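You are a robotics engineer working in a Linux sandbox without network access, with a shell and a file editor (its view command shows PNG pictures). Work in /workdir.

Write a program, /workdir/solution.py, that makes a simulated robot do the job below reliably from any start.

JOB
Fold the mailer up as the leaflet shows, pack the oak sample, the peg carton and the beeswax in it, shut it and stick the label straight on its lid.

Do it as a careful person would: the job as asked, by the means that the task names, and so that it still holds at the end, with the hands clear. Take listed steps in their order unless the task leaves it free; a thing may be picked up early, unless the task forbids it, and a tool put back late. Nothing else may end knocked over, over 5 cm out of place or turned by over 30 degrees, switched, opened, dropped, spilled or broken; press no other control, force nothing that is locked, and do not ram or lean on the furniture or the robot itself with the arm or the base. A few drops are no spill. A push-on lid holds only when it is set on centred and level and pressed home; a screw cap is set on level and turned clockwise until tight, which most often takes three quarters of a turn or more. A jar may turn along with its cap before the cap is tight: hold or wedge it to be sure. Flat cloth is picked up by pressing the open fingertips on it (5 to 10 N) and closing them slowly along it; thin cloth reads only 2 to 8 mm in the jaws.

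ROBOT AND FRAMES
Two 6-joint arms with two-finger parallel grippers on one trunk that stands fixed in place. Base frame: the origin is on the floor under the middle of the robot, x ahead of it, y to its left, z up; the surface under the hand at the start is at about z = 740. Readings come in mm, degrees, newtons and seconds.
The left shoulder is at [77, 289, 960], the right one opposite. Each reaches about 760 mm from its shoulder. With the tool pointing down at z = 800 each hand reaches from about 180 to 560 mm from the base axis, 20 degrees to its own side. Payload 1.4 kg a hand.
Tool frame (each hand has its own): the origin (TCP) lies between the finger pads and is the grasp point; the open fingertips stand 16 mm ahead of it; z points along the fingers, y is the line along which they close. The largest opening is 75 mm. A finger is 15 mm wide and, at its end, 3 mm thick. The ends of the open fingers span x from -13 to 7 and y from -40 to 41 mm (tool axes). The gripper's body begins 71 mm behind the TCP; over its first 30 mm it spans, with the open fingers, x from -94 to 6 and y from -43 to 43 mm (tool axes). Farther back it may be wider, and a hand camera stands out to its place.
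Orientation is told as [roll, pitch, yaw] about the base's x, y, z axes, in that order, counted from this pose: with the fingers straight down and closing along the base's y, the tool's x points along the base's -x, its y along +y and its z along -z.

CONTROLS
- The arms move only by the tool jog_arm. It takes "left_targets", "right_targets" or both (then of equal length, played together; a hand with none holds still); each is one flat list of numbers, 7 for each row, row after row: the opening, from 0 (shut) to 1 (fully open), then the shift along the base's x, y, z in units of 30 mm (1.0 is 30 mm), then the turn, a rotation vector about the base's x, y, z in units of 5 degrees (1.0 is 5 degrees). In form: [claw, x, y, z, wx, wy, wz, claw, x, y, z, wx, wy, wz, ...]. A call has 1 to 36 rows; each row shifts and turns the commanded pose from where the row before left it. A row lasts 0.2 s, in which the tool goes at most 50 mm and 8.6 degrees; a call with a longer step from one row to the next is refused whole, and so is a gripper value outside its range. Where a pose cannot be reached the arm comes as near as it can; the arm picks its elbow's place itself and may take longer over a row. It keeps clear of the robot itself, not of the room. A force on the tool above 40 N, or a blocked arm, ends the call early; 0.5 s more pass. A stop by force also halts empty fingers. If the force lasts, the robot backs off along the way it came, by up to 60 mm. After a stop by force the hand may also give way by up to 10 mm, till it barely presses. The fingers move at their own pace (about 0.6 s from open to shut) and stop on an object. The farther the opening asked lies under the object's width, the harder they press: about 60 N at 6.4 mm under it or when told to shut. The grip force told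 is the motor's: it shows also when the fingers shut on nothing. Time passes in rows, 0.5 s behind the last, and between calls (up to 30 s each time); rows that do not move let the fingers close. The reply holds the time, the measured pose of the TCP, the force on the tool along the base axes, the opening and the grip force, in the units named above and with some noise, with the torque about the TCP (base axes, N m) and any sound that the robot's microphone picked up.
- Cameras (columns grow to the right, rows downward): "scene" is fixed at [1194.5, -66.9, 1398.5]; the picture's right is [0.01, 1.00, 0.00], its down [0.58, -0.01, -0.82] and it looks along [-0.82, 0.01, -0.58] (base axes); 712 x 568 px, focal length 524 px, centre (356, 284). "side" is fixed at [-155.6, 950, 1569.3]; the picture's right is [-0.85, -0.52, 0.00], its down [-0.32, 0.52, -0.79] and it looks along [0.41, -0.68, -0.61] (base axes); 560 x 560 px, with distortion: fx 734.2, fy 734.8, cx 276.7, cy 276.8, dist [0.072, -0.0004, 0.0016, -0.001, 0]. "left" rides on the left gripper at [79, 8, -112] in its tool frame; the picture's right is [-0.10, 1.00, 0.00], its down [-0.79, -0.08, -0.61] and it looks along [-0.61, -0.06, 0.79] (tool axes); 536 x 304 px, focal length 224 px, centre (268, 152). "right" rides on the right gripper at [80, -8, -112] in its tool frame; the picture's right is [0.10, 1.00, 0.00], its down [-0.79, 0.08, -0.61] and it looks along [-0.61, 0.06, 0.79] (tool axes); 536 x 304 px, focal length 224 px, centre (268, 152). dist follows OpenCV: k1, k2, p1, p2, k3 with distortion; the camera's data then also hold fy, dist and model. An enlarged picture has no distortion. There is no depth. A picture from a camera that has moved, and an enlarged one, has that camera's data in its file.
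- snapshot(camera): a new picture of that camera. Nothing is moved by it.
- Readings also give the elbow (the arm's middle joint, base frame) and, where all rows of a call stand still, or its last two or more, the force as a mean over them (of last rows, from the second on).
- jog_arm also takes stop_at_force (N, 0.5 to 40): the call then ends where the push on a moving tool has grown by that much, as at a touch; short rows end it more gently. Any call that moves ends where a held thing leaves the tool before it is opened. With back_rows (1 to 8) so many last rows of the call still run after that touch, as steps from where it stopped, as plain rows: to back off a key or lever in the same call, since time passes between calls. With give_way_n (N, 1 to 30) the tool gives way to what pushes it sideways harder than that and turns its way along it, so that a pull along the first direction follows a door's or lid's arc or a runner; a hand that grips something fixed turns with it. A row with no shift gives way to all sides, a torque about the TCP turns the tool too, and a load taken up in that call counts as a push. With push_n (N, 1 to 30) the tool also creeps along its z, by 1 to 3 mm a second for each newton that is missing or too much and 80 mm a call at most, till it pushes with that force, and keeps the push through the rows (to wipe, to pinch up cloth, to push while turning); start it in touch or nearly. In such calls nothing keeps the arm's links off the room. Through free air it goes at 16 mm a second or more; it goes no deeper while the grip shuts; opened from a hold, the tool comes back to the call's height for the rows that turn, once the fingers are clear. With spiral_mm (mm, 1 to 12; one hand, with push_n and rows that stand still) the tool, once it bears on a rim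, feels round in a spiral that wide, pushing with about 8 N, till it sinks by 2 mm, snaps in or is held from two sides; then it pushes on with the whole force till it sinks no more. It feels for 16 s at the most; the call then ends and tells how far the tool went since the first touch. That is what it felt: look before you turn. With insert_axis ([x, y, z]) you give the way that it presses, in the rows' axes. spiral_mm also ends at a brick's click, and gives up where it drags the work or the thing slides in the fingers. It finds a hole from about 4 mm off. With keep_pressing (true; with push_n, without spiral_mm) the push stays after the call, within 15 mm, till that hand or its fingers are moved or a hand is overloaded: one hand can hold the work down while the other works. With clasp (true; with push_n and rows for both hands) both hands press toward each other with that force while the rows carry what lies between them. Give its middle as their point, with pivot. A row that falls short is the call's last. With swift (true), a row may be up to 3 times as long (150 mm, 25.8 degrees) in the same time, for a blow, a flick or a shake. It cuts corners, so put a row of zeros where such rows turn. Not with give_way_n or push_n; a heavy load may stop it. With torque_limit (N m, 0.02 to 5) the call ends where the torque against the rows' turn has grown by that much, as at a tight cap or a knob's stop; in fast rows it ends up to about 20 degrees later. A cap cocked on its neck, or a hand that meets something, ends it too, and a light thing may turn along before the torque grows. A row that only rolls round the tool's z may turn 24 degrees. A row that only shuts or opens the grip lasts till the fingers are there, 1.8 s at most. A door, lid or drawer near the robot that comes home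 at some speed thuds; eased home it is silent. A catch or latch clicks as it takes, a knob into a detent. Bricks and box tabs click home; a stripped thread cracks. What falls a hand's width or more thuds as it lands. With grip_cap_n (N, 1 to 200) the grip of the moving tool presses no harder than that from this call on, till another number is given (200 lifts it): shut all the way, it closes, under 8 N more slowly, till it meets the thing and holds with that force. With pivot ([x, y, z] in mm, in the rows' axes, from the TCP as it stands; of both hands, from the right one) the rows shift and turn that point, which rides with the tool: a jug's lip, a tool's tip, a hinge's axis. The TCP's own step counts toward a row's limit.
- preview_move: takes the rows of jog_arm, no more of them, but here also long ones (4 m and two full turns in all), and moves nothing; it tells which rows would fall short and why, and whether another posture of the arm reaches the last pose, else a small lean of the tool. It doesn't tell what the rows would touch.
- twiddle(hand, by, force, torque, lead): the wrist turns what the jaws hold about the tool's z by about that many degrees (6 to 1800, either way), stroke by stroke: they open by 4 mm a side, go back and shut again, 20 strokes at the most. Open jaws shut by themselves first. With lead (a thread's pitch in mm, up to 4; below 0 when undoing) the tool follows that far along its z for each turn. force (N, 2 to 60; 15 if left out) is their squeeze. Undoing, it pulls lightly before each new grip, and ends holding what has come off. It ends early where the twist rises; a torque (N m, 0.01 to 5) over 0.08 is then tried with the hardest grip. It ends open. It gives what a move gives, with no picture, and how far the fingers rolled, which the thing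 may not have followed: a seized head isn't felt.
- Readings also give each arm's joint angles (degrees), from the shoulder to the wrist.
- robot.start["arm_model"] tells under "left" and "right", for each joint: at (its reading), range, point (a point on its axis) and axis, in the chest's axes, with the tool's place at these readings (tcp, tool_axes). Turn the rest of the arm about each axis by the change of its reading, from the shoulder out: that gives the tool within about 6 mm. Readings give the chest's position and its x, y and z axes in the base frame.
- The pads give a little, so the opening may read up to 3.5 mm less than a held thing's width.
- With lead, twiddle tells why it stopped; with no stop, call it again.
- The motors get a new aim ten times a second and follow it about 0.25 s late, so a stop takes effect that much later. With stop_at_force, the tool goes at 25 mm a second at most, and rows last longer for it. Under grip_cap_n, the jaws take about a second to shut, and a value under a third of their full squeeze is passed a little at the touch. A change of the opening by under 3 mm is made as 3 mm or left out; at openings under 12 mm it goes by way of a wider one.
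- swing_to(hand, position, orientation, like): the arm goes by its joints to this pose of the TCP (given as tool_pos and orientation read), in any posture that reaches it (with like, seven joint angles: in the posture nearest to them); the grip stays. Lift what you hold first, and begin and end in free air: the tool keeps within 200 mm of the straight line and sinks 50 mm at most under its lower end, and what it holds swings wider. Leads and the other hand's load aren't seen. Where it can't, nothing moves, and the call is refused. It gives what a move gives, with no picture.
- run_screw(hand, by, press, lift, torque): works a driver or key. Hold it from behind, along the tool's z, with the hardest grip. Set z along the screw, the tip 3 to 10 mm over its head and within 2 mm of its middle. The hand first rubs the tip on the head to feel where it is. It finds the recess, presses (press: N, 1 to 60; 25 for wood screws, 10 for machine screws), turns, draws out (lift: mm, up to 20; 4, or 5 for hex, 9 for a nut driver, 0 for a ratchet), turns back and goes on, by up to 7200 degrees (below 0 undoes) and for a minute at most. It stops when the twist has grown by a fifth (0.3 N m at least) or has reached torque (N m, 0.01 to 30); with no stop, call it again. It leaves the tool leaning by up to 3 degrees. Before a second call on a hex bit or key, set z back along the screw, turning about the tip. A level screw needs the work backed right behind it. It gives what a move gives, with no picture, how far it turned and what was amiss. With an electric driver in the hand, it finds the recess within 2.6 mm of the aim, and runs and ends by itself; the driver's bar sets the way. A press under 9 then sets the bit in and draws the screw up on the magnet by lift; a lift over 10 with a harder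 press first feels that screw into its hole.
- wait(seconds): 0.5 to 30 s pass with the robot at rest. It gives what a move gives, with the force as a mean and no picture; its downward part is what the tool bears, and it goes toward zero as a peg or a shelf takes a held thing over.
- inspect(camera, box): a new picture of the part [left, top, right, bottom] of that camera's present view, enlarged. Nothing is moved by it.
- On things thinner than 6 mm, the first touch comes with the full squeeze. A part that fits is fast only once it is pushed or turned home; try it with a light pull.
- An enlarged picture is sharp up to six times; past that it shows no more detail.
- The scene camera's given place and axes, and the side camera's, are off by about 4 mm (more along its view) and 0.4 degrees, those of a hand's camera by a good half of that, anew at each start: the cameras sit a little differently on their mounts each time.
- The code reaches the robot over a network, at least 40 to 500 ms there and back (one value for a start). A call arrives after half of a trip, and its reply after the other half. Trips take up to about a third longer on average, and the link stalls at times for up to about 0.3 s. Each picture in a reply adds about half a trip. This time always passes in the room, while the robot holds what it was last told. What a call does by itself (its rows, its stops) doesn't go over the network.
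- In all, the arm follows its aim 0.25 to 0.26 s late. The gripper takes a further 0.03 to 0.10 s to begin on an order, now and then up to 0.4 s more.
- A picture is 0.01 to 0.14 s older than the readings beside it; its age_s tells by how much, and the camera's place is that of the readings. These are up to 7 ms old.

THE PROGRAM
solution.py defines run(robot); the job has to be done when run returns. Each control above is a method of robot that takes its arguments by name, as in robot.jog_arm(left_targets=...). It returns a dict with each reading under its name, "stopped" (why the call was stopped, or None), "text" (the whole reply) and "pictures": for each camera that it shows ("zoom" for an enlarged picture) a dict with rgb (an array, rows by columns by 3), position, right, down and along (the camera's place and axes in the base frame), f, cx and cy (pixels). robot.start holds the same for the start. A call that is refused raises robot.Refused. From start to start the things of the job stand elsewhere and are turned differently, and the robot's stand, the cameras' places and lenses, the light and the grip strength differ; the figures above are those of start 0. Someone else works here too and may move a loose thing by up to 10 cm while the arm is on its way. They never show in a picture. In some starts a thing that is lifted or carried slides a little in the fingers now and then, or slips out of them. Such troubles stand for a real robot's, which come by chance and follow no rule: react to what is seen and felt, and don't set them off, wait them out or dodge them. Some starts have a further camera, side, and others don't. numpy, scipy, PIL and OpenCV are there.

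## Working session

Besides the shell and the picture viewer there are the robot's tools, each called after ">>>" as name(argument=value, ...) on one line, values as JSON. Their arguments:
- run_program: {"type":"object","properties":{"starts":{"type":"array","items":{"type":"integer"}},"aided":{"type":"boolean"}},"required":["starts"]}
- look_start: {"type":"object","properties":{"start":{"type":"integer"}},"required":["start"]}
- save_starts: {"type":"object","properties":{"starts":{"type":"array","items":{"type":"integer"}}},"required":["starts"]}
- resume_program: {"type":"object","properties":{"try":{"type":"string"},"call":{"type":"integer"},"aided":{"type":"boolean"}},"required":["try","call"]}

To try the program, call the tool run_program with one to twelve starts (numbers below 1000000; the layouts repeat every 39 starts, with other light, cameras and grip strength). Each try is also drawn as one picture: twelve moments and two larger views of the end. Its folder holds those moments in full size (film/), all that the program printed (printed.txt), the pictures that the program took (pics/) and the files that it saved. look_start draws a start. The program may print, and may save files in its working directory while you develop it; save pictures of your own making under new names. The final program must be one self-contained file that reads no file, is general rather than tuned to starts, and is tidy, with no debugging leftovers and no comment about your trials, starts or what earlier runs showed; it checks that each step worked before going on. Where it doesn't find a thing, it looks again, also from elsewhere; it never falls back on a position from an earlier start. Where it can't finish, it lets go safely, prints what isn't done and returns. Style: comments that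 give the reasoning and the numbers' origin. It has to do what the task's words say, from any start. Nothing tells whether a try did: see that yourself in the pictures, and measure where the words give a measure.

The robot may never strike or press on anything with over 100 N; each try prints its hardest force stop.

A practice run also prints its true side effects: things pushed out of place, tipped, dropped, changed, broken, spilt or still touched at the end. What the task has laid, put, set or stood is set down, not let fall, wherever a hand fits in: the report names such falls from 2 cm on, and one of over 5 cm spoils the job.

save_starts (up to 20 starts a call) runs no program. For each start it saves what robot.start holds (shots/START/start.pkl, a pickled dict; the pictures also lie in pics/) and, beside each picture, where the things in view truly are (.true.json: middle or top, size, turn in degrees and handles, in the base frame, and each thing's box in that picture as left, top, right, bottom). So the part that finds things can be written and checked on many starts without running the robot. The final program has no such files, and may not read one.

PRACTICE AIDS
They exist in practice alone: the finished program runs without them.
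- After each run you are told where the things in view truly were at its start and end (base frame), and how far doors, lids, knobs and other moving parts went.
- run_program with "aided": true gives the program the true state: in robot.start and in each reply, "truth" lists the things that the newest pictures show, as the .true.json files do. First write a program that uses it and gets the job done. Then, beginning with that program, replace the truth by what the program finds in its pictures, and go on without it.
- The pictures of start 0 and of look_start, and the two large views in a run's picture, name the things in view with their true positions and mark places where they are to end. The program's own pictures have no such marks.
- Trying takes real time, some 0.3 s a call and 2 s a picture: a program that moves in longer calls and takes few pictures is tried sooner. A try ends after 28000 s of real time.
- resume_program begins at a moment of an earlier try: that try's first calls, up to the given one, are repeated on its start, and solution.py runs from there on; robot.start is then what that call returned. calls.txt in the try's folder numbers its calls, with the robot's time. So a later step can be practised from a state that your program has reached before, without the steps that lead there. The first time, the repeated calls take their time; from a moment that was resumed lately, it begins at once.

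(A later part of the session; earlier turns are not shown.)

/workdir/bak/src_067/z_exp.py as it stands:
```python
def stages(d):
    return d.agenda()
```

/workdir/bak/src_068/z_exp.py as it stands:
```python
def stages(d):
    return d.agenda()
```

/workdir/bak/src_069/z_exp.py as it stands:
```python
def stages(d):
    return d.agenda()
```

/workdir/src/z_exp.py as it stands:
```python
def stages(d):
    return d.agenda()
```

```bash
cd /workdir && cat src/f_find.py; sed -n '/^class Finder/,$p' src/g_room.py
```

```text
# ---------------------------------------------------------------- finding things

SIDE = {"left": 1, "right": -1}
WIDE_REACHES = (30, 30, 20, 20, 12, 8, 5, 3, 2, 2)


def flat(points):
    return np.asarray(points)[..., 0] + 1j * np.asarray(points)[..., 1]


def solid(places, z):
    return np.stack(np.broadcast_arrays(np.real(places), np.imag(places), z), -1)


def bearing(z):
    return np.degrees(np.angle(z))


def heading(degrees):
    return np.exp(1j * np.radians(degrees))


def grid(middle, half_x, half_y, cell):
    return middle + np.arange(-half_x, half_x + 0.1, cell)[:, None] + 1j * np.arange(-half_y, half_y + 0.1, cell)


def ramp(x, zero, one):
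    return np.clip((x - zero) / (one - zero), 0, 1)


CELL = 4
TABLE_GRID = grid(500, 400, 720, CELL)


def sample(view, image, places, z):
    """What an image of a view shows of places at the height z; not a number where it shows nothing of them."""
    points = solid(places, z)
    pixels = view.project(points)
    pixels[view.depth(points) < 30] = -9
    values = pick(image, pixels)
    values[pick(np.float32(view.hidden), pixels) > 0] = np.nan
    return values


def tones(view):
    """The logarithms of brightness, red over green and green over blue, each counted from the table's own."""
    red, green, blue = np.log(cv2.GaussianBlur(view.rgb, (0, 0), 0.7) + 3).transpose(2, 0, 1)
    image = np.dstack([green, red - green, green - blue])
    seen = sample(view, image, grid(450, 200, 500, 10), TABLE).reshape(-1, 3)
    wood = seen[(np.abs(seen[:, 1] - 0.22) < 0.17) & (seen[:, 2] > 0.12) & (seen[:, 1] + seen[:, 2] > 0.25)]
    return (image - (np.median(wood, 0) if len(wood) > 30 else np.nan)).transpose(2, 0, 1)


def mosaic(views, looks, places, z, sharpness=2):
    """The mean of a look over all views, at places; near and steep views count most. Returns their number, too."""
    total, weights, count = 0, 1e-9, 0
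    for view in views:
        values = sample(view, np.float32(looks(*np.float32(view.tones))), places, z)
        rise = view.camera[2, 3] - z
        weight = (view.f[0] * rise / (np.abs(places - flat(view.camera[:3, 3])) ** 2 + rise ** 2)) ** sharpness
        seen = np.isfinite(values)
        total, weights, count = total + np.nan_to_num(values) * weight, weights + weight * seen, count + seen
    return np.float32(total / weights), count


# Sheen takes redness and yellowness from the table in the ratio 0.6, so red - 0.6 yellow is a hue.
def looks_like_table(light, red, yellow):
    return ramp(np.abs(red), 0.08, 0.05) * ramp(np.abs(yellow), 0.13, 0.08) * ramp(light, -1.1, -0.8)


def looks_unlike_card(light, red, yellow):
    return ramp(red + yellow, -0.7, -0.4)


def looks_like_paper(light, red, yellow):
    return ramp(light, -0.7, -0.2) * ramp(yellow, -0.06, -0.14) * ramp(red + yellow, -0.9, -0.7)


def looks_like_oak(light, red, yellow):
    return ramp(red - 0.6 * yellow, 0.02, 0.07) * ramp(light, 0.1, -0.1) - 2 * ramp(red, 0.2, 0.35)


def looks_like_carton(light, red, yellow):
    return ramp(red, 0.2, 0.35) * 1.3 + 0.7 * looks_like_paper(light, red, yellow)


def looks_like_wax(light, red, yellow):
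    return ramp(red - 0.6 * yellow, -0.06, -0.18) * ramp(yellow, -0.3, -0.18)


def looks_like_label(light, red, yellow):
    return 0.7 * looks_like_paper(light, red, yellow) + 0.5 * ramp(light, -1.2, -0.3)


class Thing:
    """Something with a known outline: its size, its corners' radius and its look, and where it was last found."""

    def __init__(self, name, size, corner, looks, base=0.0):
        self.name, self.size, self.corner, self.looks = name, np.array(size), corner, looks
        self.place, self.yaw, self.base = None, 0.0, base

    def frame(self):
        return shift(self.place.real, self.place.imag, TABLE + self.base) @ spin(Z, self.yaw)

    def beyond(self, places, place, yaw):
        """How far outside of the outline places are."""
        local = (places - place) / heading(yaw)
        x, y = np.abs(local.real) - self.size[0] / 2 + self.corner, np.abs(local.imag) - self.size[1] / 2 + self.corner
        return np.hypot(np.maximum(x, 0), np.maximum(y, 0)) + np.minimum(np.maximum(x, y), 0) - self.corner

    def pattern(self, places, place, yaw, blur):
        """Weights that give 1 for a look that is 1 inside of the outline and 0 round it."""
        beyond = self.beyond(places, place, yaw)
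        weights = -beyond * np.exp(-(beyond / blur) ** 2 / 2)
        return np.float32(np.where(beyond < 0, weights / weights[beyond < 0].sum(), -weights / weights[beyond >= 0].sum()))

    def seek(self, views, likely):
        """The best match, with the places of the table's grid weighted by `likely`: its score, place and yaw."""
        level = TABLE + self.base + self.size[2] / 2
        image = mosaic(views, self.looks, TABLE_GRID, level, 1)[0]
        found = []
        for yaw in range(0, 180 if self.corner < 20 else 1, 9):
            scores = cv2.filter2D(image, -1, self.pattern(grid(0, 76, 76, CELL), 0, yaw, 8)) * likely
            found.append((scores.max(), yaw, TABLE_GRID.flat[scores.argmax()]))
        score, yaw, place = max(found, key=lambda match: match[0])
        places = grid(place, 80, 80, 1.25)
        image = mosaic(views, self.looks, places, level)[0]
        x, y, yaw = minimize(lambda p: -np.sum(image * self.pattern(places, p[0] + 1j * p[1], p[2], 5 if self.size[2] else 2.5)),
                             (place.real, place.imag, yaw), method="Nelder-Mead", options=dict(
                                 initial_simplex=np.r_[np.zeros((1, 3)), 3 * np.eye(3)] + (place.real, place.imag, yaw),
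                                 xatol=0.1, fatol=1e-3)).x
        return score, x + 1j * y, yaw


def seek_blank(views):
    """Slides and turns the flat blank's outline over the blue that the views show. Returns its share, x, y and yaw."""
    places = grid(400, 552, 648, 6)
    red, _, blue = np.moveaxis([sample(view, view.rgb, places, TABLE + CARD) for view in views], -1, 0)
    votes = np.float32(np.tanh((blue > 1.45 * red + 3).sum(0) - (red > 1.2 * blue + 3).sum(0)))
    found = []
    for yaw in range(-180, 180, 4):
        inside = np.float32(owner_at(solid(grid(0, 342, 342, 6) / heading(yaw), 0)) > 0)
        pattern = 2 * inside - cv2.dilate(inside, np.ones((9, 9)))
        _, top, _, (j, i) = cv2.minMaxLoc(cv2.matchTemplate(votes, pattern, cv2.TM_CCORR))
        found.append((top / np.abs(pattern).sum(), places[i + 57, j + 57].real, places[i + 57, j + 57].imag, yaw))
    return max(found)


def the_goods():
    return [Thing("oak sample", (95, 52, 16), 0, looks_like_oak), Thing("peg carton", (85, 50, 16), 0, looks_like_carton),
            Thing("beeswax", (54, 54, 17), 27, looks_like_wax)]


def the_label():
    return Thing("label", (76, 100, 0), 0, looks_like_label, 75)
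class Finder(Worker):
    def stand_by(self, *hands):
        """Takes hands up and out to their own sides, the farther if the mailer lies that way."""
        for hand in hands:
            aside = self.overhead(hand, 330, 330 + np.clip(SIDE[hand] * self.world.floor()[1, 3], 0, 150), 880, 120, (0, 15))
            if np.abs(between(self.arms[hand].aim.tool, aside.tool)).max() > 1:
                self.travel(hand, aside, 105)

    def overhead(self, hand, x, y, z, camera, lean):
        return aim((x, y * SIDE[hand], z), camera * SIDE[hand], (lean[0], lean[1] * SIDE[hand]), OPEN)

    def look_from(self, spot, hands=HANDS):
        self.go(**{hand: [self.overhead(hand, *spot)] for hand in hands})
        return [self.view(hand) for hand in hands]

    def toned(self, views):
        for view in views:
            self.world.place(view)
            view.tones = np.float16(tones(view))
        return views

    def find_blank(self, views):
        world = self.world
        share, *lie = seek_blank(views)
        world.reset(world.at["mailer"], lie, (25, 25, 8))
        for cameras in (self.fixed, ["left"], ["right"]):
            world.fit([view for view in views if view.name in cameras], WIDE_REACHES)
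        return share

    def explore(self):
        """Finds the blank, learns on it how the arms and cameras err, and then maps the table."""
        world, views = self.world, [self.view(name, picture) for name, picture in self.robot.start["pictures"].items()]
        share = self.find_blank(views); self.say('blank', share)
        for spot in LOOKOUTS:
            new = self.look_from(spot) + [self.view(name) for name in self.fixed if spot is LOOKOUTS[0]]
            views += new
            if share < 0.2:
                share = self.find_blank(new)
            else:
                world.fit(new, WIDE_REACHES[2:])
        self.require(share >= 0.2, "the blank was not found")
        x, y = np.clip(world.floor()[:2, 3], (330, -70), (430, 50))
        for u, v, z, camera, lean in ((130, -30, 110, 130, (-12, 25)), (130, 20, 110, 90, (0, 5)), (120, 0, 100, 90, (-5, 22))):
            self.go(**{hand: [self.overhead(hand, x + v, u + y * SIDE[hand], TABLE + z, camera, lean)] for hand in HANDS})
            views += [self.view(hand) for hand in HANDS]
            world.fit(views[-2:], WIDE_REACHES[3:])
        room = self.room = Room(self.toned(views), world.floor())
        for thing in room.goods[::-1] + [room.label]:
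            if not self.spot(thing, views):
                self.search_for(thing)
        room.turn_label_to_feeder()
        room.map_the_rest()

    def spot(self, thing, views, near=None):
        """Notes where the views show a thing, within `near` mm of its last place or anywhere; tells whether they do."""
        away = np.abs(TABLE_GRID - thing.place) / near if near else 0
        score, place, yaw = thing.seek(views, self.room.free_for(thing) * (away < 1) * (1 - 0.25 * away ** 2)); self.seen(thing, score, place, yaw)
        if score > FOUND:
            thing.place, thing.yaw = place, thing.yaw + (yaw - thing.yaw + 90) % 180 - 90
        return score > FOUND

    def search_for(self, thing):
        self.stand_by(*HANDS)
        views = self.toned([self.view(name) for name in self.fixed])
        for spots in (MORE_LOOKOUTS, LOOKOUTS[:4]):
            for spot in spots:
                views += self.toned(self.look_from(spot))
            if self.spot(thing, views):
                return
        raise Hindered(f"the {thing.name} was not found")
```

```bash
cd /workdir; ls; wc -l src/*.py; cat mk.sh; ls runs | tail -15
```

```text
L.sh
P.sh
S.sh
__pycache__
bak
body.py
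bx.sh
caps.py
capsfit.py
ckpt
dv.py
e62.py
e63.py
e64.py
e65.py
ed.py
fake.py
lg.sh
lib0.py
mk.sh
mont.py
old
ov.py
pics
plan.py
rs.py
runs
sc.py
shots
sl.sh
solution.py
src
start0
t1.py
t10.py
t11.py
t12.py
t13.py
t14.py
t15.py
t16.py
t17.py
t18.py
t19.py
t2.py
t20.py
t21.py
t22.py
t23.py
t24.py
t25.py
t26.py
t27.py
t28.py
t29.py
t3.py
t30.py
t31.py
t32.py
t33.py
t34.py
t35.py
t36.py
t37.py
t38.py
t40.py
t41.py
t42.py
t43.py
t44.py
t45.py
t46.py
t47.py
t48.py
t49.py
t5.py
t50.py
t51.py
t52.py
t53.py
t54.py
t55.py
t56.py
t57.py
t58.py
t59.py
t6.py
t60.py
t61.py
t62.py
t63.py
t64.py
t66.py
t67.py
t7.py
t8.py
t9.py
tmp
tools.py
z_old.py
z_plain.py
z_prev.py
   215 src/a_geo.py
   211 src/b_see.py
   151 src/c_world.py
   258 src/d_move.py
   165 src/e_work.py
   157 src/f_find.py
   260 src/g_room.py
   134 src/h_carry.py
   115 src/i_push.py
   378 src/j_fold.py
   155 src/k_shut.py
   151 src/l_label.py
    99 src/m_plan.py
   177 src/n_job.py
    98 src/y_dev.py
     2 src/z_exp.py
  2726 total
#!/bin/bash
# usage: mk.sh [experiment file] -> solution.py
cd /workdir; cat src/[a-y]_*.py ${1:-src/z_exp.py} > solution.py; python3 -m py_compile solution.py
068_start89
068_start90
068_start95
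069_start55
069_start69
069_start79
069_start80
069_start82
069_start88
069_start89
069_start91
069_start92
069_start93
069_start95
069_start97
```

```bash
cd /workdir; cat src/f_find.py
```

```text
# ---------------------------------------------------------------- finding things

SIDE = {"left": 1, "right": -1}
WIDE_REACHES = (30, 30, 20, 20, 12, 8, 5, 3, 2, 2)


def flat(points):
    return np.asarray(points)[..., 0] + 1j * np.asarray(points)[..., 1]


def solid(places, z):
    return np.stack(np.broadcast_arrays(np.real(places), np.imag(places), z), -1)


def bearing(z):
    return np.degrees(np.angle(z))


def heading(degrees):
    return np.exp(1j * np.radians(degrees))


def grid(middle, half_x, half_y, cell):
    return middle + np.arange(-half_x, half_x + 0.1, cell)[:, None] + 1j * np.arange(-half_y, half_y + 0.1, cell)


def ramp(x, zero, one):
    return np.clip((x - zero) / (one - zero), 0, 1)


CELL = 4
TABLE_GRID = grid(500, 400, 720, CELL)


def sample(view, image, places, z):
    """What an image of a view shows of places at the height z; not a number where it shows nothing of them."""
    points = solid(places, z)
    pixels = view.project(points)
    pixels[view.depth(points) < 30] = -9
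    values = pick(image, pixels)
    values[pick(np.float32(view.hidden), pixels) > 0] = np.nan
    return values


def tones(view):
    """The logarithms of brightness, red over green and green over blue, each counted from the table's own."""
    red, green, blue = np.log(cv2.GaussianBlur(view.rgb, (0, 0), 0.7) + 3).transpose(2, 0, 1)
    image = np.dstack([green, red - green, green - blue])
    seen = sample(view, image, grid(450, 200, 500, 10), TABLE).reshape(-1, 3)
    wood = seen[(np.abs(seen[:, 1] - 0.22) < 0.17) & (seen[:, 2] > 0.12) & (seen[:, 1] + seen[:, 2] > 0.25)]
    return (image - (np.median(wood, 0) if len(wood) > 30 else np.nan)).transpose(2, 0, 1)


def mosaic(views, looks, places, z, sharpness=2):
    """The mean of a look over all views, at places; near and steep views count most. Returns their number, too."""
    total, weights, count = 0, 1e-9, 0
    for view in views:
        values = sample(view, np.float32(looks(*np.float32(view.tones))), places, z)
        rise = view.camera[2, 3] - z
        weight = (view.f[0] * rise / (np.abs(places - flat(view.camera[:3, 3])) ** 2 + rise ** 2)) ** sharpness
        seen = np.isfinite(values)
        total, weights, count = total + np.nan_to_num(values) * weight, weights + weight * seen, count + seen
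    return np.float32(total / weights), count


# Sheen takes redness and yellowness from the table in the ratio 0.6, so red - 0.6 yellow is a hue.
def looks_like_table(light, red, yellow):
    return ramp(np.abs(red), 0.08, 0.05) * ramp(np.abs(yellow), 0.13, 0.08) * ramp(light, -1.1, -0.8)


def looks_unlike_card(light, red, yellow):
    return ramp(red + yellow, -0.7, -0.4)


def looks_like_paper(light, red, yellow):
    return ramp(light, -0.7, -0.2) * ramp(yellow, -0.06, -0.14) * ramp(red + yellow, -0.9, -0.7)


def looks_like_oak(light, red, yellow):
    return ramp(red - 0.6 * yellow, 0.02, 0.07) * ramp(light, 0.1, -0.1) - 2 * ramp(red, 0.2, 0.35)


def looks_like_carton(light, red, yellow):
    return ramp(red, 0.2, 0.35) * 1.3 + 0.7 * looks_like_paper(light, red, yellow)


def looks_like_wax(light, red, yellow):
    return ramp(red - 0.6 * yellow, -0.06, -0.18) * ramp(yellow, -0.3, -0.18)


def looks_like_label(light, red, yellow):
    return 0.7 * looks_like_paper(light, red, yellow) + 0.5 * ramp(light, -1.2, -0.3)


class Thing:
    """Something with a known outline: its size, its corners' radius and its look, and where it was last found."""

    def __init__(self, name, size, corner, looks, base=0.0):
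        self.name, self.size, self.corner, self.looks = name, np.array(size), corner, looks
        self.place, self.yaw, self.base = None, 0.0, base

    def frame(self):
        return shift(self.place.real, self.place.imag, TABLE + self.base) @ spin(Z, self.yaw)

    def beyond(self, places, place, yaw):
        """How far outside of the outline places are."""
        local = (places - place) / heading(yaw)
        x, y = np.abs(local.real) - self.size[0] / 2 + self.corner, np.abs(local.imag) - self.size[1] / 2 + self.corner
        return np.hypot(np.maximum(x, 0), np.maximum(y, 0)) + np.minimum(np.maximum(x, y), 0) - self.corner

    def pattern(self, places, place, yaw, blur):
        """Weights that give 1 for a look that is 1 inside of the outline and 0 round it."""
        beyond = self.beyond(places, place, yaw)
        weights = -beyond * np.exp(-(beyond / blur) ** 2 / 2)
        return np.float32(np.where(beyond < 0, weights / weights[beyond < 0].sum(), -weights / weights[beyond >= 0].sum()))

    def seek(self, views, likely):
        """The best match, with the places of the table's grid weighted by `likely`: its score, place and yaw."""
        level = TABLE + self.base + self.size[2] / 2
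        image = mosaic(views, self.looks, TABLE_GRID, level, 1)[0]
        found = []
        for yaw in range(0, 180 if self.corner < 20 else 1, 9):
            scores = cv2.filter2D(image, -1, self.pattern(grid(0, 76, 76, CELL), 0, yaw, 8)) * likely
            found.append((scores.max(), yaw, TABLE_GRID.flat[scores.argmax()]))
        score, yaw, place = max(found, key=lambda match: match[0])
        places = grid(place, 80, 80, 1.25)
        image = mosaic(views, self.looks, places, level)[0]
        x, y, yaw = minimize(lambda p: -np.sum(image * self.pattern(places, p[0] + 1j * p[1], p[2], 5 if self.size[2] else 2.5)),
                             (place.real, place.imag, yaw), method="Nelder-Mead", options=dict(
                                 initial_simplex=np.r_[np.zeros((1, 3)), 3 * np.eye(3)] + (place.real, place.imag, yaw),
                                 xatol=0.1, fatol=1e-3)).x
        return score, x + 1j * y, yaw


def seek_blank(views):
    """Slides and turns the flat blank's outline over the blue that the views show. Returns its share, x, y and yaw."""
    places = grid(400, 552, 648, 6)
    red, _, blue = np.moveaxis([sample(view, view.rgb, places, TABLE + CARD) for view in views], -1, 0)
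    votes = np.float32(np.tanh((blue > 1.45 * red + 3).sum(0) - (red > 1.2 * blue + 3).sum(0)))
    found = []
    for yaw in range(-180, 180, 4):
        inside = np.float32(owner_at(solid(grid(0, 342, 342, 6) / heading(yaw), 0)) > 0)
        pattern = 2 * inside - cv2.dilate(inside, np.ones((9, 9)))
        _, top, _, (j, i) = cv2.minMaxLoc(cv2.matchTemplate(votes, pattern, cv2.TM_CCORR))
        found.append((top / np.abs(pattern).sum(), places[i + 57, j + 57].real, places[i + 57, j + 57].imag, yaw))
    return max(found)


def the_goods():
    return [Thing("oak sample", (95, 52, 16), 0, looks_like_oak), Thing("peg carton", (85, 50, 16), 0, looks_like_carton),
            Thing("beeswax", (54, 54, 17), 27, looks_like_wax)]


def the_label():
    return Thing("label", (76, 100, 0), 0, looks_like_label, 75)
```

```bash
cd /workdir; cat src/g_room.py
```

```text
# ---------------------------------------------------------------- room for the arms

def strung(*corners):
    """Points about 12 mm apart along a line through the corners."""
    corners = np.array(corners, float)
    return np.vstack([np.linspace(a, b, int(np.linalg.norm(b - a) / 12) + 2)[:-1] for a, b in zip(corners, corners[1:])])


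def box_edges(xs, ys, zs):
    return np.vstack([strung(*[(xs[i], ys[j], z) for i, j in ((0, 0), (0, 1), (1, 1), (1, 0), (0, 0))]) for z in zs])


def thinned(points, cell):
    return np.unique(np.round(points / cell), axis=0, return_index=True)[1]


# The hand's edges in tool axes, from the task's figures and the pictures; a finger's y counts from its pad.
FINGER = strung((7, 0, -62), (7, 0, 16), (7, 4, 16), (7, 8, -10), (7, 28, -62), (-60, 28, -62), (-98, 10, -62), (-98, 0, -45),
                (-56, 0, -27), (-33, 0, -10), (-8.5, 0, 16), (-8.5, 4, 16), (-15, 8, -10), (-60, 28, -62))
PALM = np.vstack([box_edges((-94, 6), (-43, 43), (-62, -101)), box_edges((64, 96), (-22, 22), (-98, -130)),
                  strung((6, 0, -105), (64, 0, -105))])
# Balls that fill the wrist (2), its motor (4) and the forearm (7).
ARM_RADII = np.array([33] * 2 + [37] * 4 + [40] * 7)


def hand_points(tools, widths):
    """Points on the hand for each of its poses, and how far behind the fingertips each is."""
    finger = FINGER + np.multiply.outer(np.broadcast_to(widths, len(tools)), Y / 2)[:, None]
    points = np.hstack([finger, finger * (1, -1, 1), np.broadcast_to(PALM, (len(tools), *PALM.shape))])
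    return points @ tools[:, :3, :3].transpose(0, 2, 1) + tools[:, None, :3, 3], 16 - points[0, :, 2]


def postures(hand, tools):
    """Joint angles and the arm's balls for many poses at once. The lengths are those of robot.start["arm_model"]:
    shoulder, upper arm and forearm work in one upright plane, which also holds the wrist's middle."""
    def dot(a, b):
        return (a * b).sum(-1)

    def normal(a):
        return a / np.linalg.norm(a, axis=-1, keepdims=True)

    def angle(y, x):
        return np.degrees(np.arctan2(y, x))

    s, fingers = SIDE[hand], tools[:, :3, 2]
    shoulder, wrist = np.array([60, 300 * s, 960]), tools[:, :3, :3] @ (-44, 0, -166) + tools[:, :3, 3]
    out = normal((wrist - shoulder) * (1, 1, 0))
    across = np.cross(Z, out)
    link = normal(fingers - dot(fingers, across)[:, None] * across)
    motor, knuckle = np.cross(across, link), wrist - 74 * link
    r, z = dot(knuckle - shoulder, out) - 20, knuckle[:, 2] - shoulder[2]
    stretch = (r ** 2 + z ** 2 - 264 ** 2 - 252 ** 2) / (2 * 264 * 252)
    bend = np.degrees(np.arccos(np.clip(stretch, -1, 1)))
    upper = angle(r, z) - angle(252 * sin(bend), 264 + 252 * cos(bend))
    q = np.c_[-s * angle(out[:, 1], out[:, 0]), upper, bend + 13.8 - 600 * np.maximum(stretch - 1, 0),
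              (angle(dot(link, out), link[:, 2]) - upper - bend + 166.2) % 360 - 180,
              np.degrees(np.arccos(-s * dot(fingers, across))),
              -s * angle(dot(np.cross(motor, tools[:, :3, 0]), fingers), dot(motor, tools[:, :3, 0]))]
    elbow = shoulder + out * (20 + 264 * sin(upper))[:, None] + Z * 264 * cos(upper)[:, None]
    balls = [wrist + 35 * fingers, wrist] + [wrist + motor * d for d in (-68, -35, 35, 68)]
    return q, np.stack(balls + [knuckle + (elbow - knuckle) * share for share in np.linspace(0, 1, 7)], 1)


def outside(points, frame, low, high):
    """How far points are from a box; below 0 within it."""
    local = apply(inverse(frame), points)
    beyond = np.maximum(low - local, local - high)
    return np.linalg.norm(np.maximum(beyond, 0), axis=-1) + np.minimum(beyond.max(-1), 0)


def off_body(points):
    """How far points are from the robot's crossbar and shoulders, less the 12 mm that it keeps the (open) hand off them."""
    shoulders = np.maximum(np.hypot(points[..., 0] - 60, np.abs(points[..., 1]) - 300) - 72, points[..., 2] - 1005)
    return np.minimum(outside(points, np.eye(4), (-60, -430, 700), (162, 430, 853)), shoulders)


def arms_apart(left, right):
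    """The least distance between the arms, each given as poses and widths."""
    parts = []
    for hand, (tools, widths) in zip(HANDS, (left, right)):
        points = hand_points(tools, widths)[0][:, ::4]
        parts.append(np.hstack([points, postures(hand, tools)[1]]))
    radii = np.r_[np.full(points.shape[1], 5), ARM_RADII]
    return np.array([(cdist(*pair) - radii[:, None] - radii).min() for pair in zip(*parts)])


def cells(places):
    """The indices of places on the table's grid."""
    cell = (places - TABLE_GRID[0, 0]) / CELL + 0.5 + 0.5j
    return tuple(np.clip(part, 0, n - 1).astype(int) for part, n in zip((cell.real, cell.imag), TABLE_GRID.shape))


class Plan:
    """Signed distances on the table's grid from an area; above 0 outside of it."""

    def __init__(self, area):
        inner, outer = (cv2.distanceTransform(np.uint8(part), cv2.DIST_L2, 5) for part in (area, ~area))
        self.distance = CELL * np.clip(outer - inner, -999, 999)

    def __call__(self, places):
        return self.distance[cells(places)]


class Room:
    """What the arms and the card have to keep clear of."""

    def __init__(self, views, floor):
        self.wood = mosaic(views, looks_like_table, TABLE_GRID, TABLE + 1, 0)[0]
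        self.blank = Plan(owner_at(apply(inverse(floor), solid(TABLE_GRID, TABLE))) > 0)(TABLE_GRID) < 14

        # The table stands square to the robot. Some views take the floor for wood, but far fewer than the table.
        def extent(shares):
            return np.argmax(np.cumsum(np.array(shares) - 0.55))

        columns = np.percentile(np.maximum(self.wood, self.blank)[50:125], 65, 0)
        right, left = 180 - extent(columns[180::-1]), 180 + extent(columns[180:])
        near = 80 - extent([np.percentile(np.r_[row[~covered], 1], 65) for row, covered in
                            zip(self.wood[80::-1, right:left], self.blank[80::-1, right:left])])
        table = np.zeros(TABLE_GRID.shape, bool)
        table[near + 1:, right + 1:left + 1] = True
        self.off_table = Plan(table)
        self.goods, self.label = the_goods(), the_label()

    def turn_label_to_feeder(self):
        """The label's outline is the same both ways round; beyond its far end the feeder hides the table."""
        beyond = grid(62j, 45, 24, 4) * heading(self.label.yaw)
        ends = [np.maximum(self.wood, self.blank)[cells(self.label.place + s * beyond)].mean() for s in (1, -1)]
        self.label.yaw = (self.label.yaw + 180 * np.argmin(ends) + 180) % 360 - 180

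    def map_the_rest(self):
        """What else stands on the table counts as tall. A place is bare if a quarter of the views sees wood there,
        for the others may look at something before it."""
        rest = (self.off_table(TABLE_GRID) < -20) & (self.wood < 0.25) & ~self.blank
        for frame, low, high in self.feeder() + self.boxes(self.goods):
            rest &= outside(solid(TABLE_GRID, TABLE + 1), frame, low, high) > 28
        self.off_rest = Plan(cv2.morphologyEx(np.uint8(rest), cv2.MORPH_OPEN, np.ones((13, 13))) > 0)

    def free_for(self, thing):
        """Where on the table's grid a thing may be: on the table, and not where another one is, unless it was put on that."""
        free = self.off_table(TABLE_GRID) < -10
        for other in self.goods + [self.label]:
            if other is not thing and other.place is not None and (thing.place is None or abs(thing.place - other.place) > 45):
                free &= other.beyond(TABLE_GRID, other.place, other.yaw) > 15
        return free

    def plan(self, low, tall):
        """Distances from the goods less `low`, or from the taller things less `tall`, whichever is smaller."""
        def near(boxes, z):
            return Plan(np.min([outside(solid(TABLE_GRID, TABLE + z), *box) for box in boxes], 0) < 1).distance

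        plan = Plan(self.blank)
        plan.distance = np.minimum(near(self.boxes(self.goods), 8) - low,
                                   np.minimum(near(self.feeder(), 73), self.off_rest.distance) - tall)
        return plan

    def feeder(self):
        """The feeder's block and the end of the label that stands out, as measured from the label's middle."""
        return [(self.label.frame(), (-60, -27, -125), (60, 91, 0)), (self.label.frame(), (-38, -50, -4), (38, 0, 0))]

    def boxes(self, goods):
        return [(good.frame(), good.size * (-0.5, -0.5, -3), good.size * (0.5, 0.5, 1)) for good in goods]

    def clearance(self, points, boxes):
        # The leaflet leans away from the robot by 28 degrees and is 270 mm high.
        height = points[..., 2] - TABLE
        rest = np.maximum(0.9 * self.off_rest(flat(points) - 0.5 * height) - 4, height - 275)
        return np.min([rest] + [outside(points, *box) for box in boxes], 0)


def arm_margins(world, room, hand, tools):
    """For each pose, how well the joints stay in range and the arm keeps clear; 1 is enough, 0 is at the limit."""
    q, balls = postures(hand, tools)
    low, high = (world.chains[hand].limits + world.x[world.at[hand, "joints"], None]).T
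    return np.array([np.minimum(q - low, high - q).min(1) / 8 + 0.2,
                     (room.clearance(balls, room.feeder()) - ARM_RADII).min(1) / 15,
                     (off_body(balls) - ARM_RADII).min(1) / 25 + 0.5])


# ---------------------------------------------------------------- looking round

# x, y, z, the camera's bearing and the lean, for the left hand; the right one mirrors them.
LOOKOUTS = ((310, 400, 920, 180, (-3, 0)), (380, 480, 900, 105, (0, 0)), (440, 270, 900, 160, (-12, 0)),
            (300, 170, 920, 180, (-3, 0)), (420, 200, 890, 55, (0, 0)))
MORE_LOOKOUTS = ((330, 300, 910, 130, (0, 0)), (400, 400, 900, 180, (-10, 0)), (330, 480, 900, 150, (0, 0)))
# A thing scores 0.5 to 0.9 where it is.
FOUND = 0.42


class Finder(Worker):
    def stand_by(self, *hands):
        """Takes hands up and out to their own sides, the farther if the mailer lies that way."""
        for hand in hands:
            aside = self.overhead(hand, 330, 330 + np.clip(SIDE[hand] * self.world.floor()[1, 3], 0, 150), 880, 120, (0, 15))
            if np.abs(between(self.arms[hand].aim.tool, aside.tool)).max() > 1:
                self.travel(hand, aside, 105)

    def overhead(self, hand, x, y, z, camera, lean):
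        return aim((x, y * SIDE[hand], z), camera * SIDE[hand], (lean[0], lean[1] * SIDE[hand]), OPEN)

    def look_from(self, spot, hands=HANDS):
        self.go(**{hand: [self.overhead(hand, *spot)] for hand in hands})
        return [self.view(hand) for hand in hands]

    def toned(self, views):
        for view in views:
            self.world.place(view)
            view.tones = np.float16(tones(view))
        return views

    def find_blank(self, views):
        world = self.world
        share, *lie = seek_blank(views)
        world.reset(world.at["mailer"], lie, (25, 25, 8))
        for cameras in (self.fixed, ["left"], ["right"]):
            world.fit([view for view in views if view.name in cameras], WIDE_REACHES)
        return share

    def explore(self):
        """Finds the blank, learns on it how the arms and cameras err, and then maps the table."""
        world, views = self.world, [self.view(name, picture) for name, picture in self.robot.start["pictures"].items()]
        share = self.find_blank(views); self.say('blank', share)
        for spot in LOOKOUTS:
            new = self.look_from(spot) + [self.view(name) for name in self.fixed if spot is LOOKOUTS[0]]
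            views += new
            if share < 0.2:
                share = self.find_blank(new)
            else:
                world.fit(new, WIDE_REACHES[2:])
        self.require(share >= 0.2, "the blank was not found")
        x, y = np.clip(world.floor()[:2, 3], (330, -70), (430, 50))
        for u, v, z, camera, lean in ((130, -30, 110, 130, (-12, 25)), (130, 20, 110, 90, (0, 5)), (120, 0, 100, 90, (-5, 22))):
            self.go(**{hand: [self.overhead(hand, x + v, u + y * SIDE[hand], TABLE + z, camera, lean)] for hand in HANDS})
            views += [self.view(hand) for hand in HANDS]
            world.fit(views[-2:], WIDE_REACHES[3:])
        room = self.room = Room(self.toned(views), world.floor())
        for thing in room.goods[::-1] + [room.label]:
            if not self.spot(thing, views):
                self.search_for(thing)
        room.turn_label_to_feeder()
        room.map_the_rest()

    def spot(self, thing, views, near=None):
        """Notes where the views show a thing, within `near` mm of its last place or anywhere; tells whether they do."""
        away = np.abs(TABLE_GRID - thing.place) / near if near else 0
        score, place, yaw = thing.seek(views, self.room.free_for(thing) * (away < 1) * (1 - 0.25 * away ** 2)); self.seen(thing, score, place, yaw)
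        if score > FOUND:
            thing.place, thing.yaw = place, thing.yaw + (yaw - thing.yaw + 90) % 180 - 90
        return score > FOUND

    def search_for(self, thing):
        self.stand_by(*HANDS)
        views = self.toned([self.view(name) for name in self.fixed])
        for spots in (MORE_LOOKOUTS, LOOKOUTS[:4]):
            for spot in spots:
                views += self.toned(self.look_from(spot))
            if self.spot(thing, views):
                return
        raise Hindered(f"the {thing.name} was not found")
```

```bash
cd /workdir; ls runs/069_start91 runs/069_start91/pics | head -80; cut -c1-200 runs/069_start91/printed.txt | head -60; cat src/y_dev.py
```

```text
runs/069_start91:
calls.txt
film
film.png
log.pkl
log.txt
pics
printed.txt
solution.py

runs/069_start91/pics:
000_left.json
000_left.png
000_right.json
000_right.png
000_scene.json
000_scene.png
000_side.json
000_side.png
002_left.json
002_left.png
003_right.json
003_right.png
005_scene.json
005_scene.png
006_side.json
006_side.png
008_left.json
008_left.png
009_right.json
009_right.png
012_left.json
012_left.png
013_right.json
013_right.png
016_left.json
016_left.png
017_right.json
017_right.png
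020_left.json
020_left.png
021_right.json
021_right.png
023_left.json
023_left.png
025_right.json
025_right.png
027_left.json
027_left.png
028_right.json
028_right.png
031_left.json
031_left.png
032_right.json
032_right.png
036_scene.json
036_scene.png
037_side.json
037_side.png
039_left.json
039_left.png
040_right.json
040_right.png
043_left.json
043_left.png
044_right.json
044_right.png
046_left.json
046_left.png
047_right.json
047_right.png
050_left.json
050_left.png
051_right.json
051_right.png
053_left.json
053_left.png
055_right.json
055_right.png
057_left.json


import resource, pickle, os, copy, time, traceback, glob, re
np.set_printoptions(precision=1, suppress=True, linewidth=200)
FAKE = os.environ.get('V'); NUMBER = int(FAKE or re.findall(r'start(\d+)', os.getcwd())[-1])
class Stub:
    def __init__(s, robot, start): s.robot, s.start = robot, start
    def __getattr__(s, k): return getattr(s.robot, k)
def freeze(o):
    if isinstance(o, (Room, Plan, Thing)): return ('#', type(o).__name__, freeze(o.__dict__))
    if callable(o): return ('#', 'fn', o.__name__)
    return {k: freeze(v) for k, v in o.items()} if isinstance(o, dict) else [freeze(v) for v in o] if isinstance(o, list) else o
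def thaw(o):
    if isinstance(o, tuple) and o[:1] == ('#',):
        if o[1] == 'fn': return globals()[o[2]]
        r = object.__new__(globals()[o[1]]); r.__dict__.update(thaw(o[2])); return r
    return {k: thaw(v) for k, v in o.items()} if isinstance(o, dict) else [thaw(v) for v in o] if isinstance(o, list) else o
TOP = globals().get('Packer', Folder)
class Dev(TOP):
    def __init__(s, robot):
        s.n = 0; s.tr = {}; s.fits = []; s.out = open('log.txt', 'a'); s.clock = 0; s.done = None; s.fresh = []; c = None; now = robot.start
        if now['clock'] > 1:
            f = min(glob.glob(f'/workdir/ckpt/{NUMBER}_*.pkl'), key=lambda f: (round(abs(float(f[:-4].split('_')[-1]) - now['clock']), 1), -os.path.getmtime(f)))
            c = pickle.load(open(f, 'rb')); robot = Stub(robot, c.get('start') or pickle.load(open(f'/workdir/ckpt/start{NUMBER}.pkl', 'rb'))); s.say('resumed', f, now['clock'])
        s.upd(robot.start); s.cams = {k: View(v) for k, v in robot.start['pictures'].items() if k not in HANDS}
        super().__init__(robot)
        if c:
            s.__dict__.update(thaw(c['dev'])); s.world.__dict__.update(c['world'])
            for h, a in s.arms.items():
                a.__dict__.update(c[h]); a.aim = Aim(**c[h + 'aim']); a.read(now)
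        fit = s.world.fit
        def logged(views, *a, **o):
            w = s.world; g = fit(views, *a, **o)
            if s.done: s.say(f'   look {s.n} {g[0]}/{g[1]}', w.x[w.at['mailer']], ' '.join(f'{s.short(k)}={a:.0f}' for k, a in w.angles().items() if abs(a) > 1.5), '|', s.state())
            return g
        s.world.fit = logged
    def reckon(s, views, ranges, slid):
        vs = []
        for v in views:
            v = copy.copy(v); v.rgb = v.rgb.clip(0, 255).astype(np.uint8); v.tones = None; vs.append(v.__dict__)
        w = s.world; rec = dict(n=s.n, views=vs, x0=w.x.copy(), P0=w.P.copy(), seen=dict(w.last_seen_at), ranges=ranges, slid=slid, mounts=w.mounts, truth={k: s.tr[k] for k in s.fresh}, old=dict(s.tr))
        try: super().reckon(views, ranges, slid)
        finally: s.dump(dict(rec, x=w.x.copy()))
    def checkpoint(s, name):
        s.done = name
        if FAKE: return
        s.call('wait', seconds=0.5)
        f = f'/workdir/ckpt/start{NUMBER}.pkl'
        if not os.path.exists(f): pickle.dump(s.robot.start, open(f, 'wb'))
        c = dict( dev=freeze({k: v for k, v in s.__dict__.items() if k in ('n', 'tr', 'done') + KEEP}), world={k: v for k, v in s.world.__dict__.items() if k not in ('chains', 'fit')})
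        for h, a in s.arms.items(): c[h] = {k: v for k, v in a.__dict__.items() if k not in ('world', 'chain', 'aim')}; c[h + 'aim'] = a.aim.__dict__
        pickle.dump(c, open(f'/workdir/ckpt/{NUMBER}_{name.replace(" ", "-")}_{s.clock}.pkl', 'wb')); s.say(f'== {name} done at call {s.n} t={s.clock:.0f}')
    def upd(s, r):
        for t in r.get('truth', []): s.tr[t['name']] = t
        if 'truth' in r: s.fresh = [t['name'] for t in r['truth']]
        s.clock = r.get('clock', s.clock)
        if 'left_grip_force' in r: s.last = r
    def call(s, tool, **a):
        r = super().call(tool, **a); s.n += 1; s.upd(r)
        if tool in ('jog_arm', 'swing_to', 'wait'):
            extra = [l for l in r['text'].split('\n') if not any(l.startswith(k) for k in ('clock', 'left_', 'right_', 'chest', 'left joints allow', 'right joints allow', 'stops so far'))]
            extra += [(k, v) for k, v in r.items() if k not in s.robot.start and k != 'truth' and not k.startswith(HANDS)]
            if extra: s.say('  ', s.n, extra)
        return r
    def say(s, *a): print(*a, file=s.out, flush=True)
    def short(s, k): return ''.join(w[0] for w in k.split()) if ' ' in k else k[:2]
    def now(s, k, default=0): return s.tr.get('mailer ' + k, {}).get('now', default)
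    def zoom(s, name, P, half):
        v = s.cams[name]; p = v.project(P); h = half * v.f[0] / v.depth(P)
        return s.call('inspect', camera=name, box=[int(p[0] - h), int(p[1] - h), int(p[0] + h), int(p[1] + h)])
    def peek(s, half=200):
        for n in s.cams: s.zoom(n, s.world.floor()[:3, 3] + (0, 0, 50), half)
    def state(s):
        m = s.tr.get('mailer')
        return ("M=%.0f,%.0f,%.0f,%.0f,%.0f " % (*m['centre'], m['yaw'], m['tilt']) if 'mailer' in s.fresh else '') + ' '.join(s.short(n[7:]) + f"={s.tr[n]['now']:.0f}" for n in s.fresh if abs(s.tr[n].get('now', 0)) >= 1.5)
    def show(s, tag, *hs):
        B = inverse(s.world.floor()); out = f"{s.n} t={s.clock:.0f} {tag}:"
        for h in hs:
            a = s.arms[h]; p = apply(B @ a.tool(), a.aim.at)
            out += f" {h[0]} {np.round(p).astype(int)} err{np.round(p - apply(B @ a.aim.tool, a.aim.at)).astype(int)} w{a.width:.1f} g{s.last[h + '_grip_force']:.0f} F{np.round(B[:3, :3] @ a.force).astype(int)}"
        s.say(out, s.state())
    def seen(s, th, score, place, yaw):
        t = s.tr.get(th.name); e = ''
        if t: e = 'err %.1f %.1f %.1f z=%.0f tilt=%.0f%s' % ((place - flat(t['centre'])).real, (place - flat(t['centre'])).imag, 0 if th.corner else (yaw - t['yaw'] + 90) % 180 - 90, t['centre'][2], t['tilt'], '' if th.name in s.fresh else ' old')
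        s.say(f'   seen {s.n} {th.name} {score:.2f} {place:.0f} {yaw:.0f}', e)
    def dump(s, fit):
        with open('fits.pkl', 'ab') as f: pickle.dump(fit, f)
    def save(s):
        pickle.dump(dict(start={k: v for k, v in s.robot.start.items() if k != 'pictures'}), open('log.pkl', 'wb'))
KEEP = ('room', 'lies', 'clicks', 'curled')
def run(robot):
    t0 = time.time(); d = Dev(robot); todo = stages(d); names = [n for n, _ in todo]
    try:
        for name, step in todo[names.index(d.done) + 1 if d.done else 0:]:
            step(); d.checkpoint(name)
    except Exception as e: d.say('FAILED', name, traceback.format_exc() if not isinstance(e, Hindered) else e)
    d.say('END', d.n, d.clock, 'cpu', round(time.process_time()), 'wall', round(time.time() - t0), 'MB', resource.getrusage(0).ru_maxrss // 1000)
    d.save()
```

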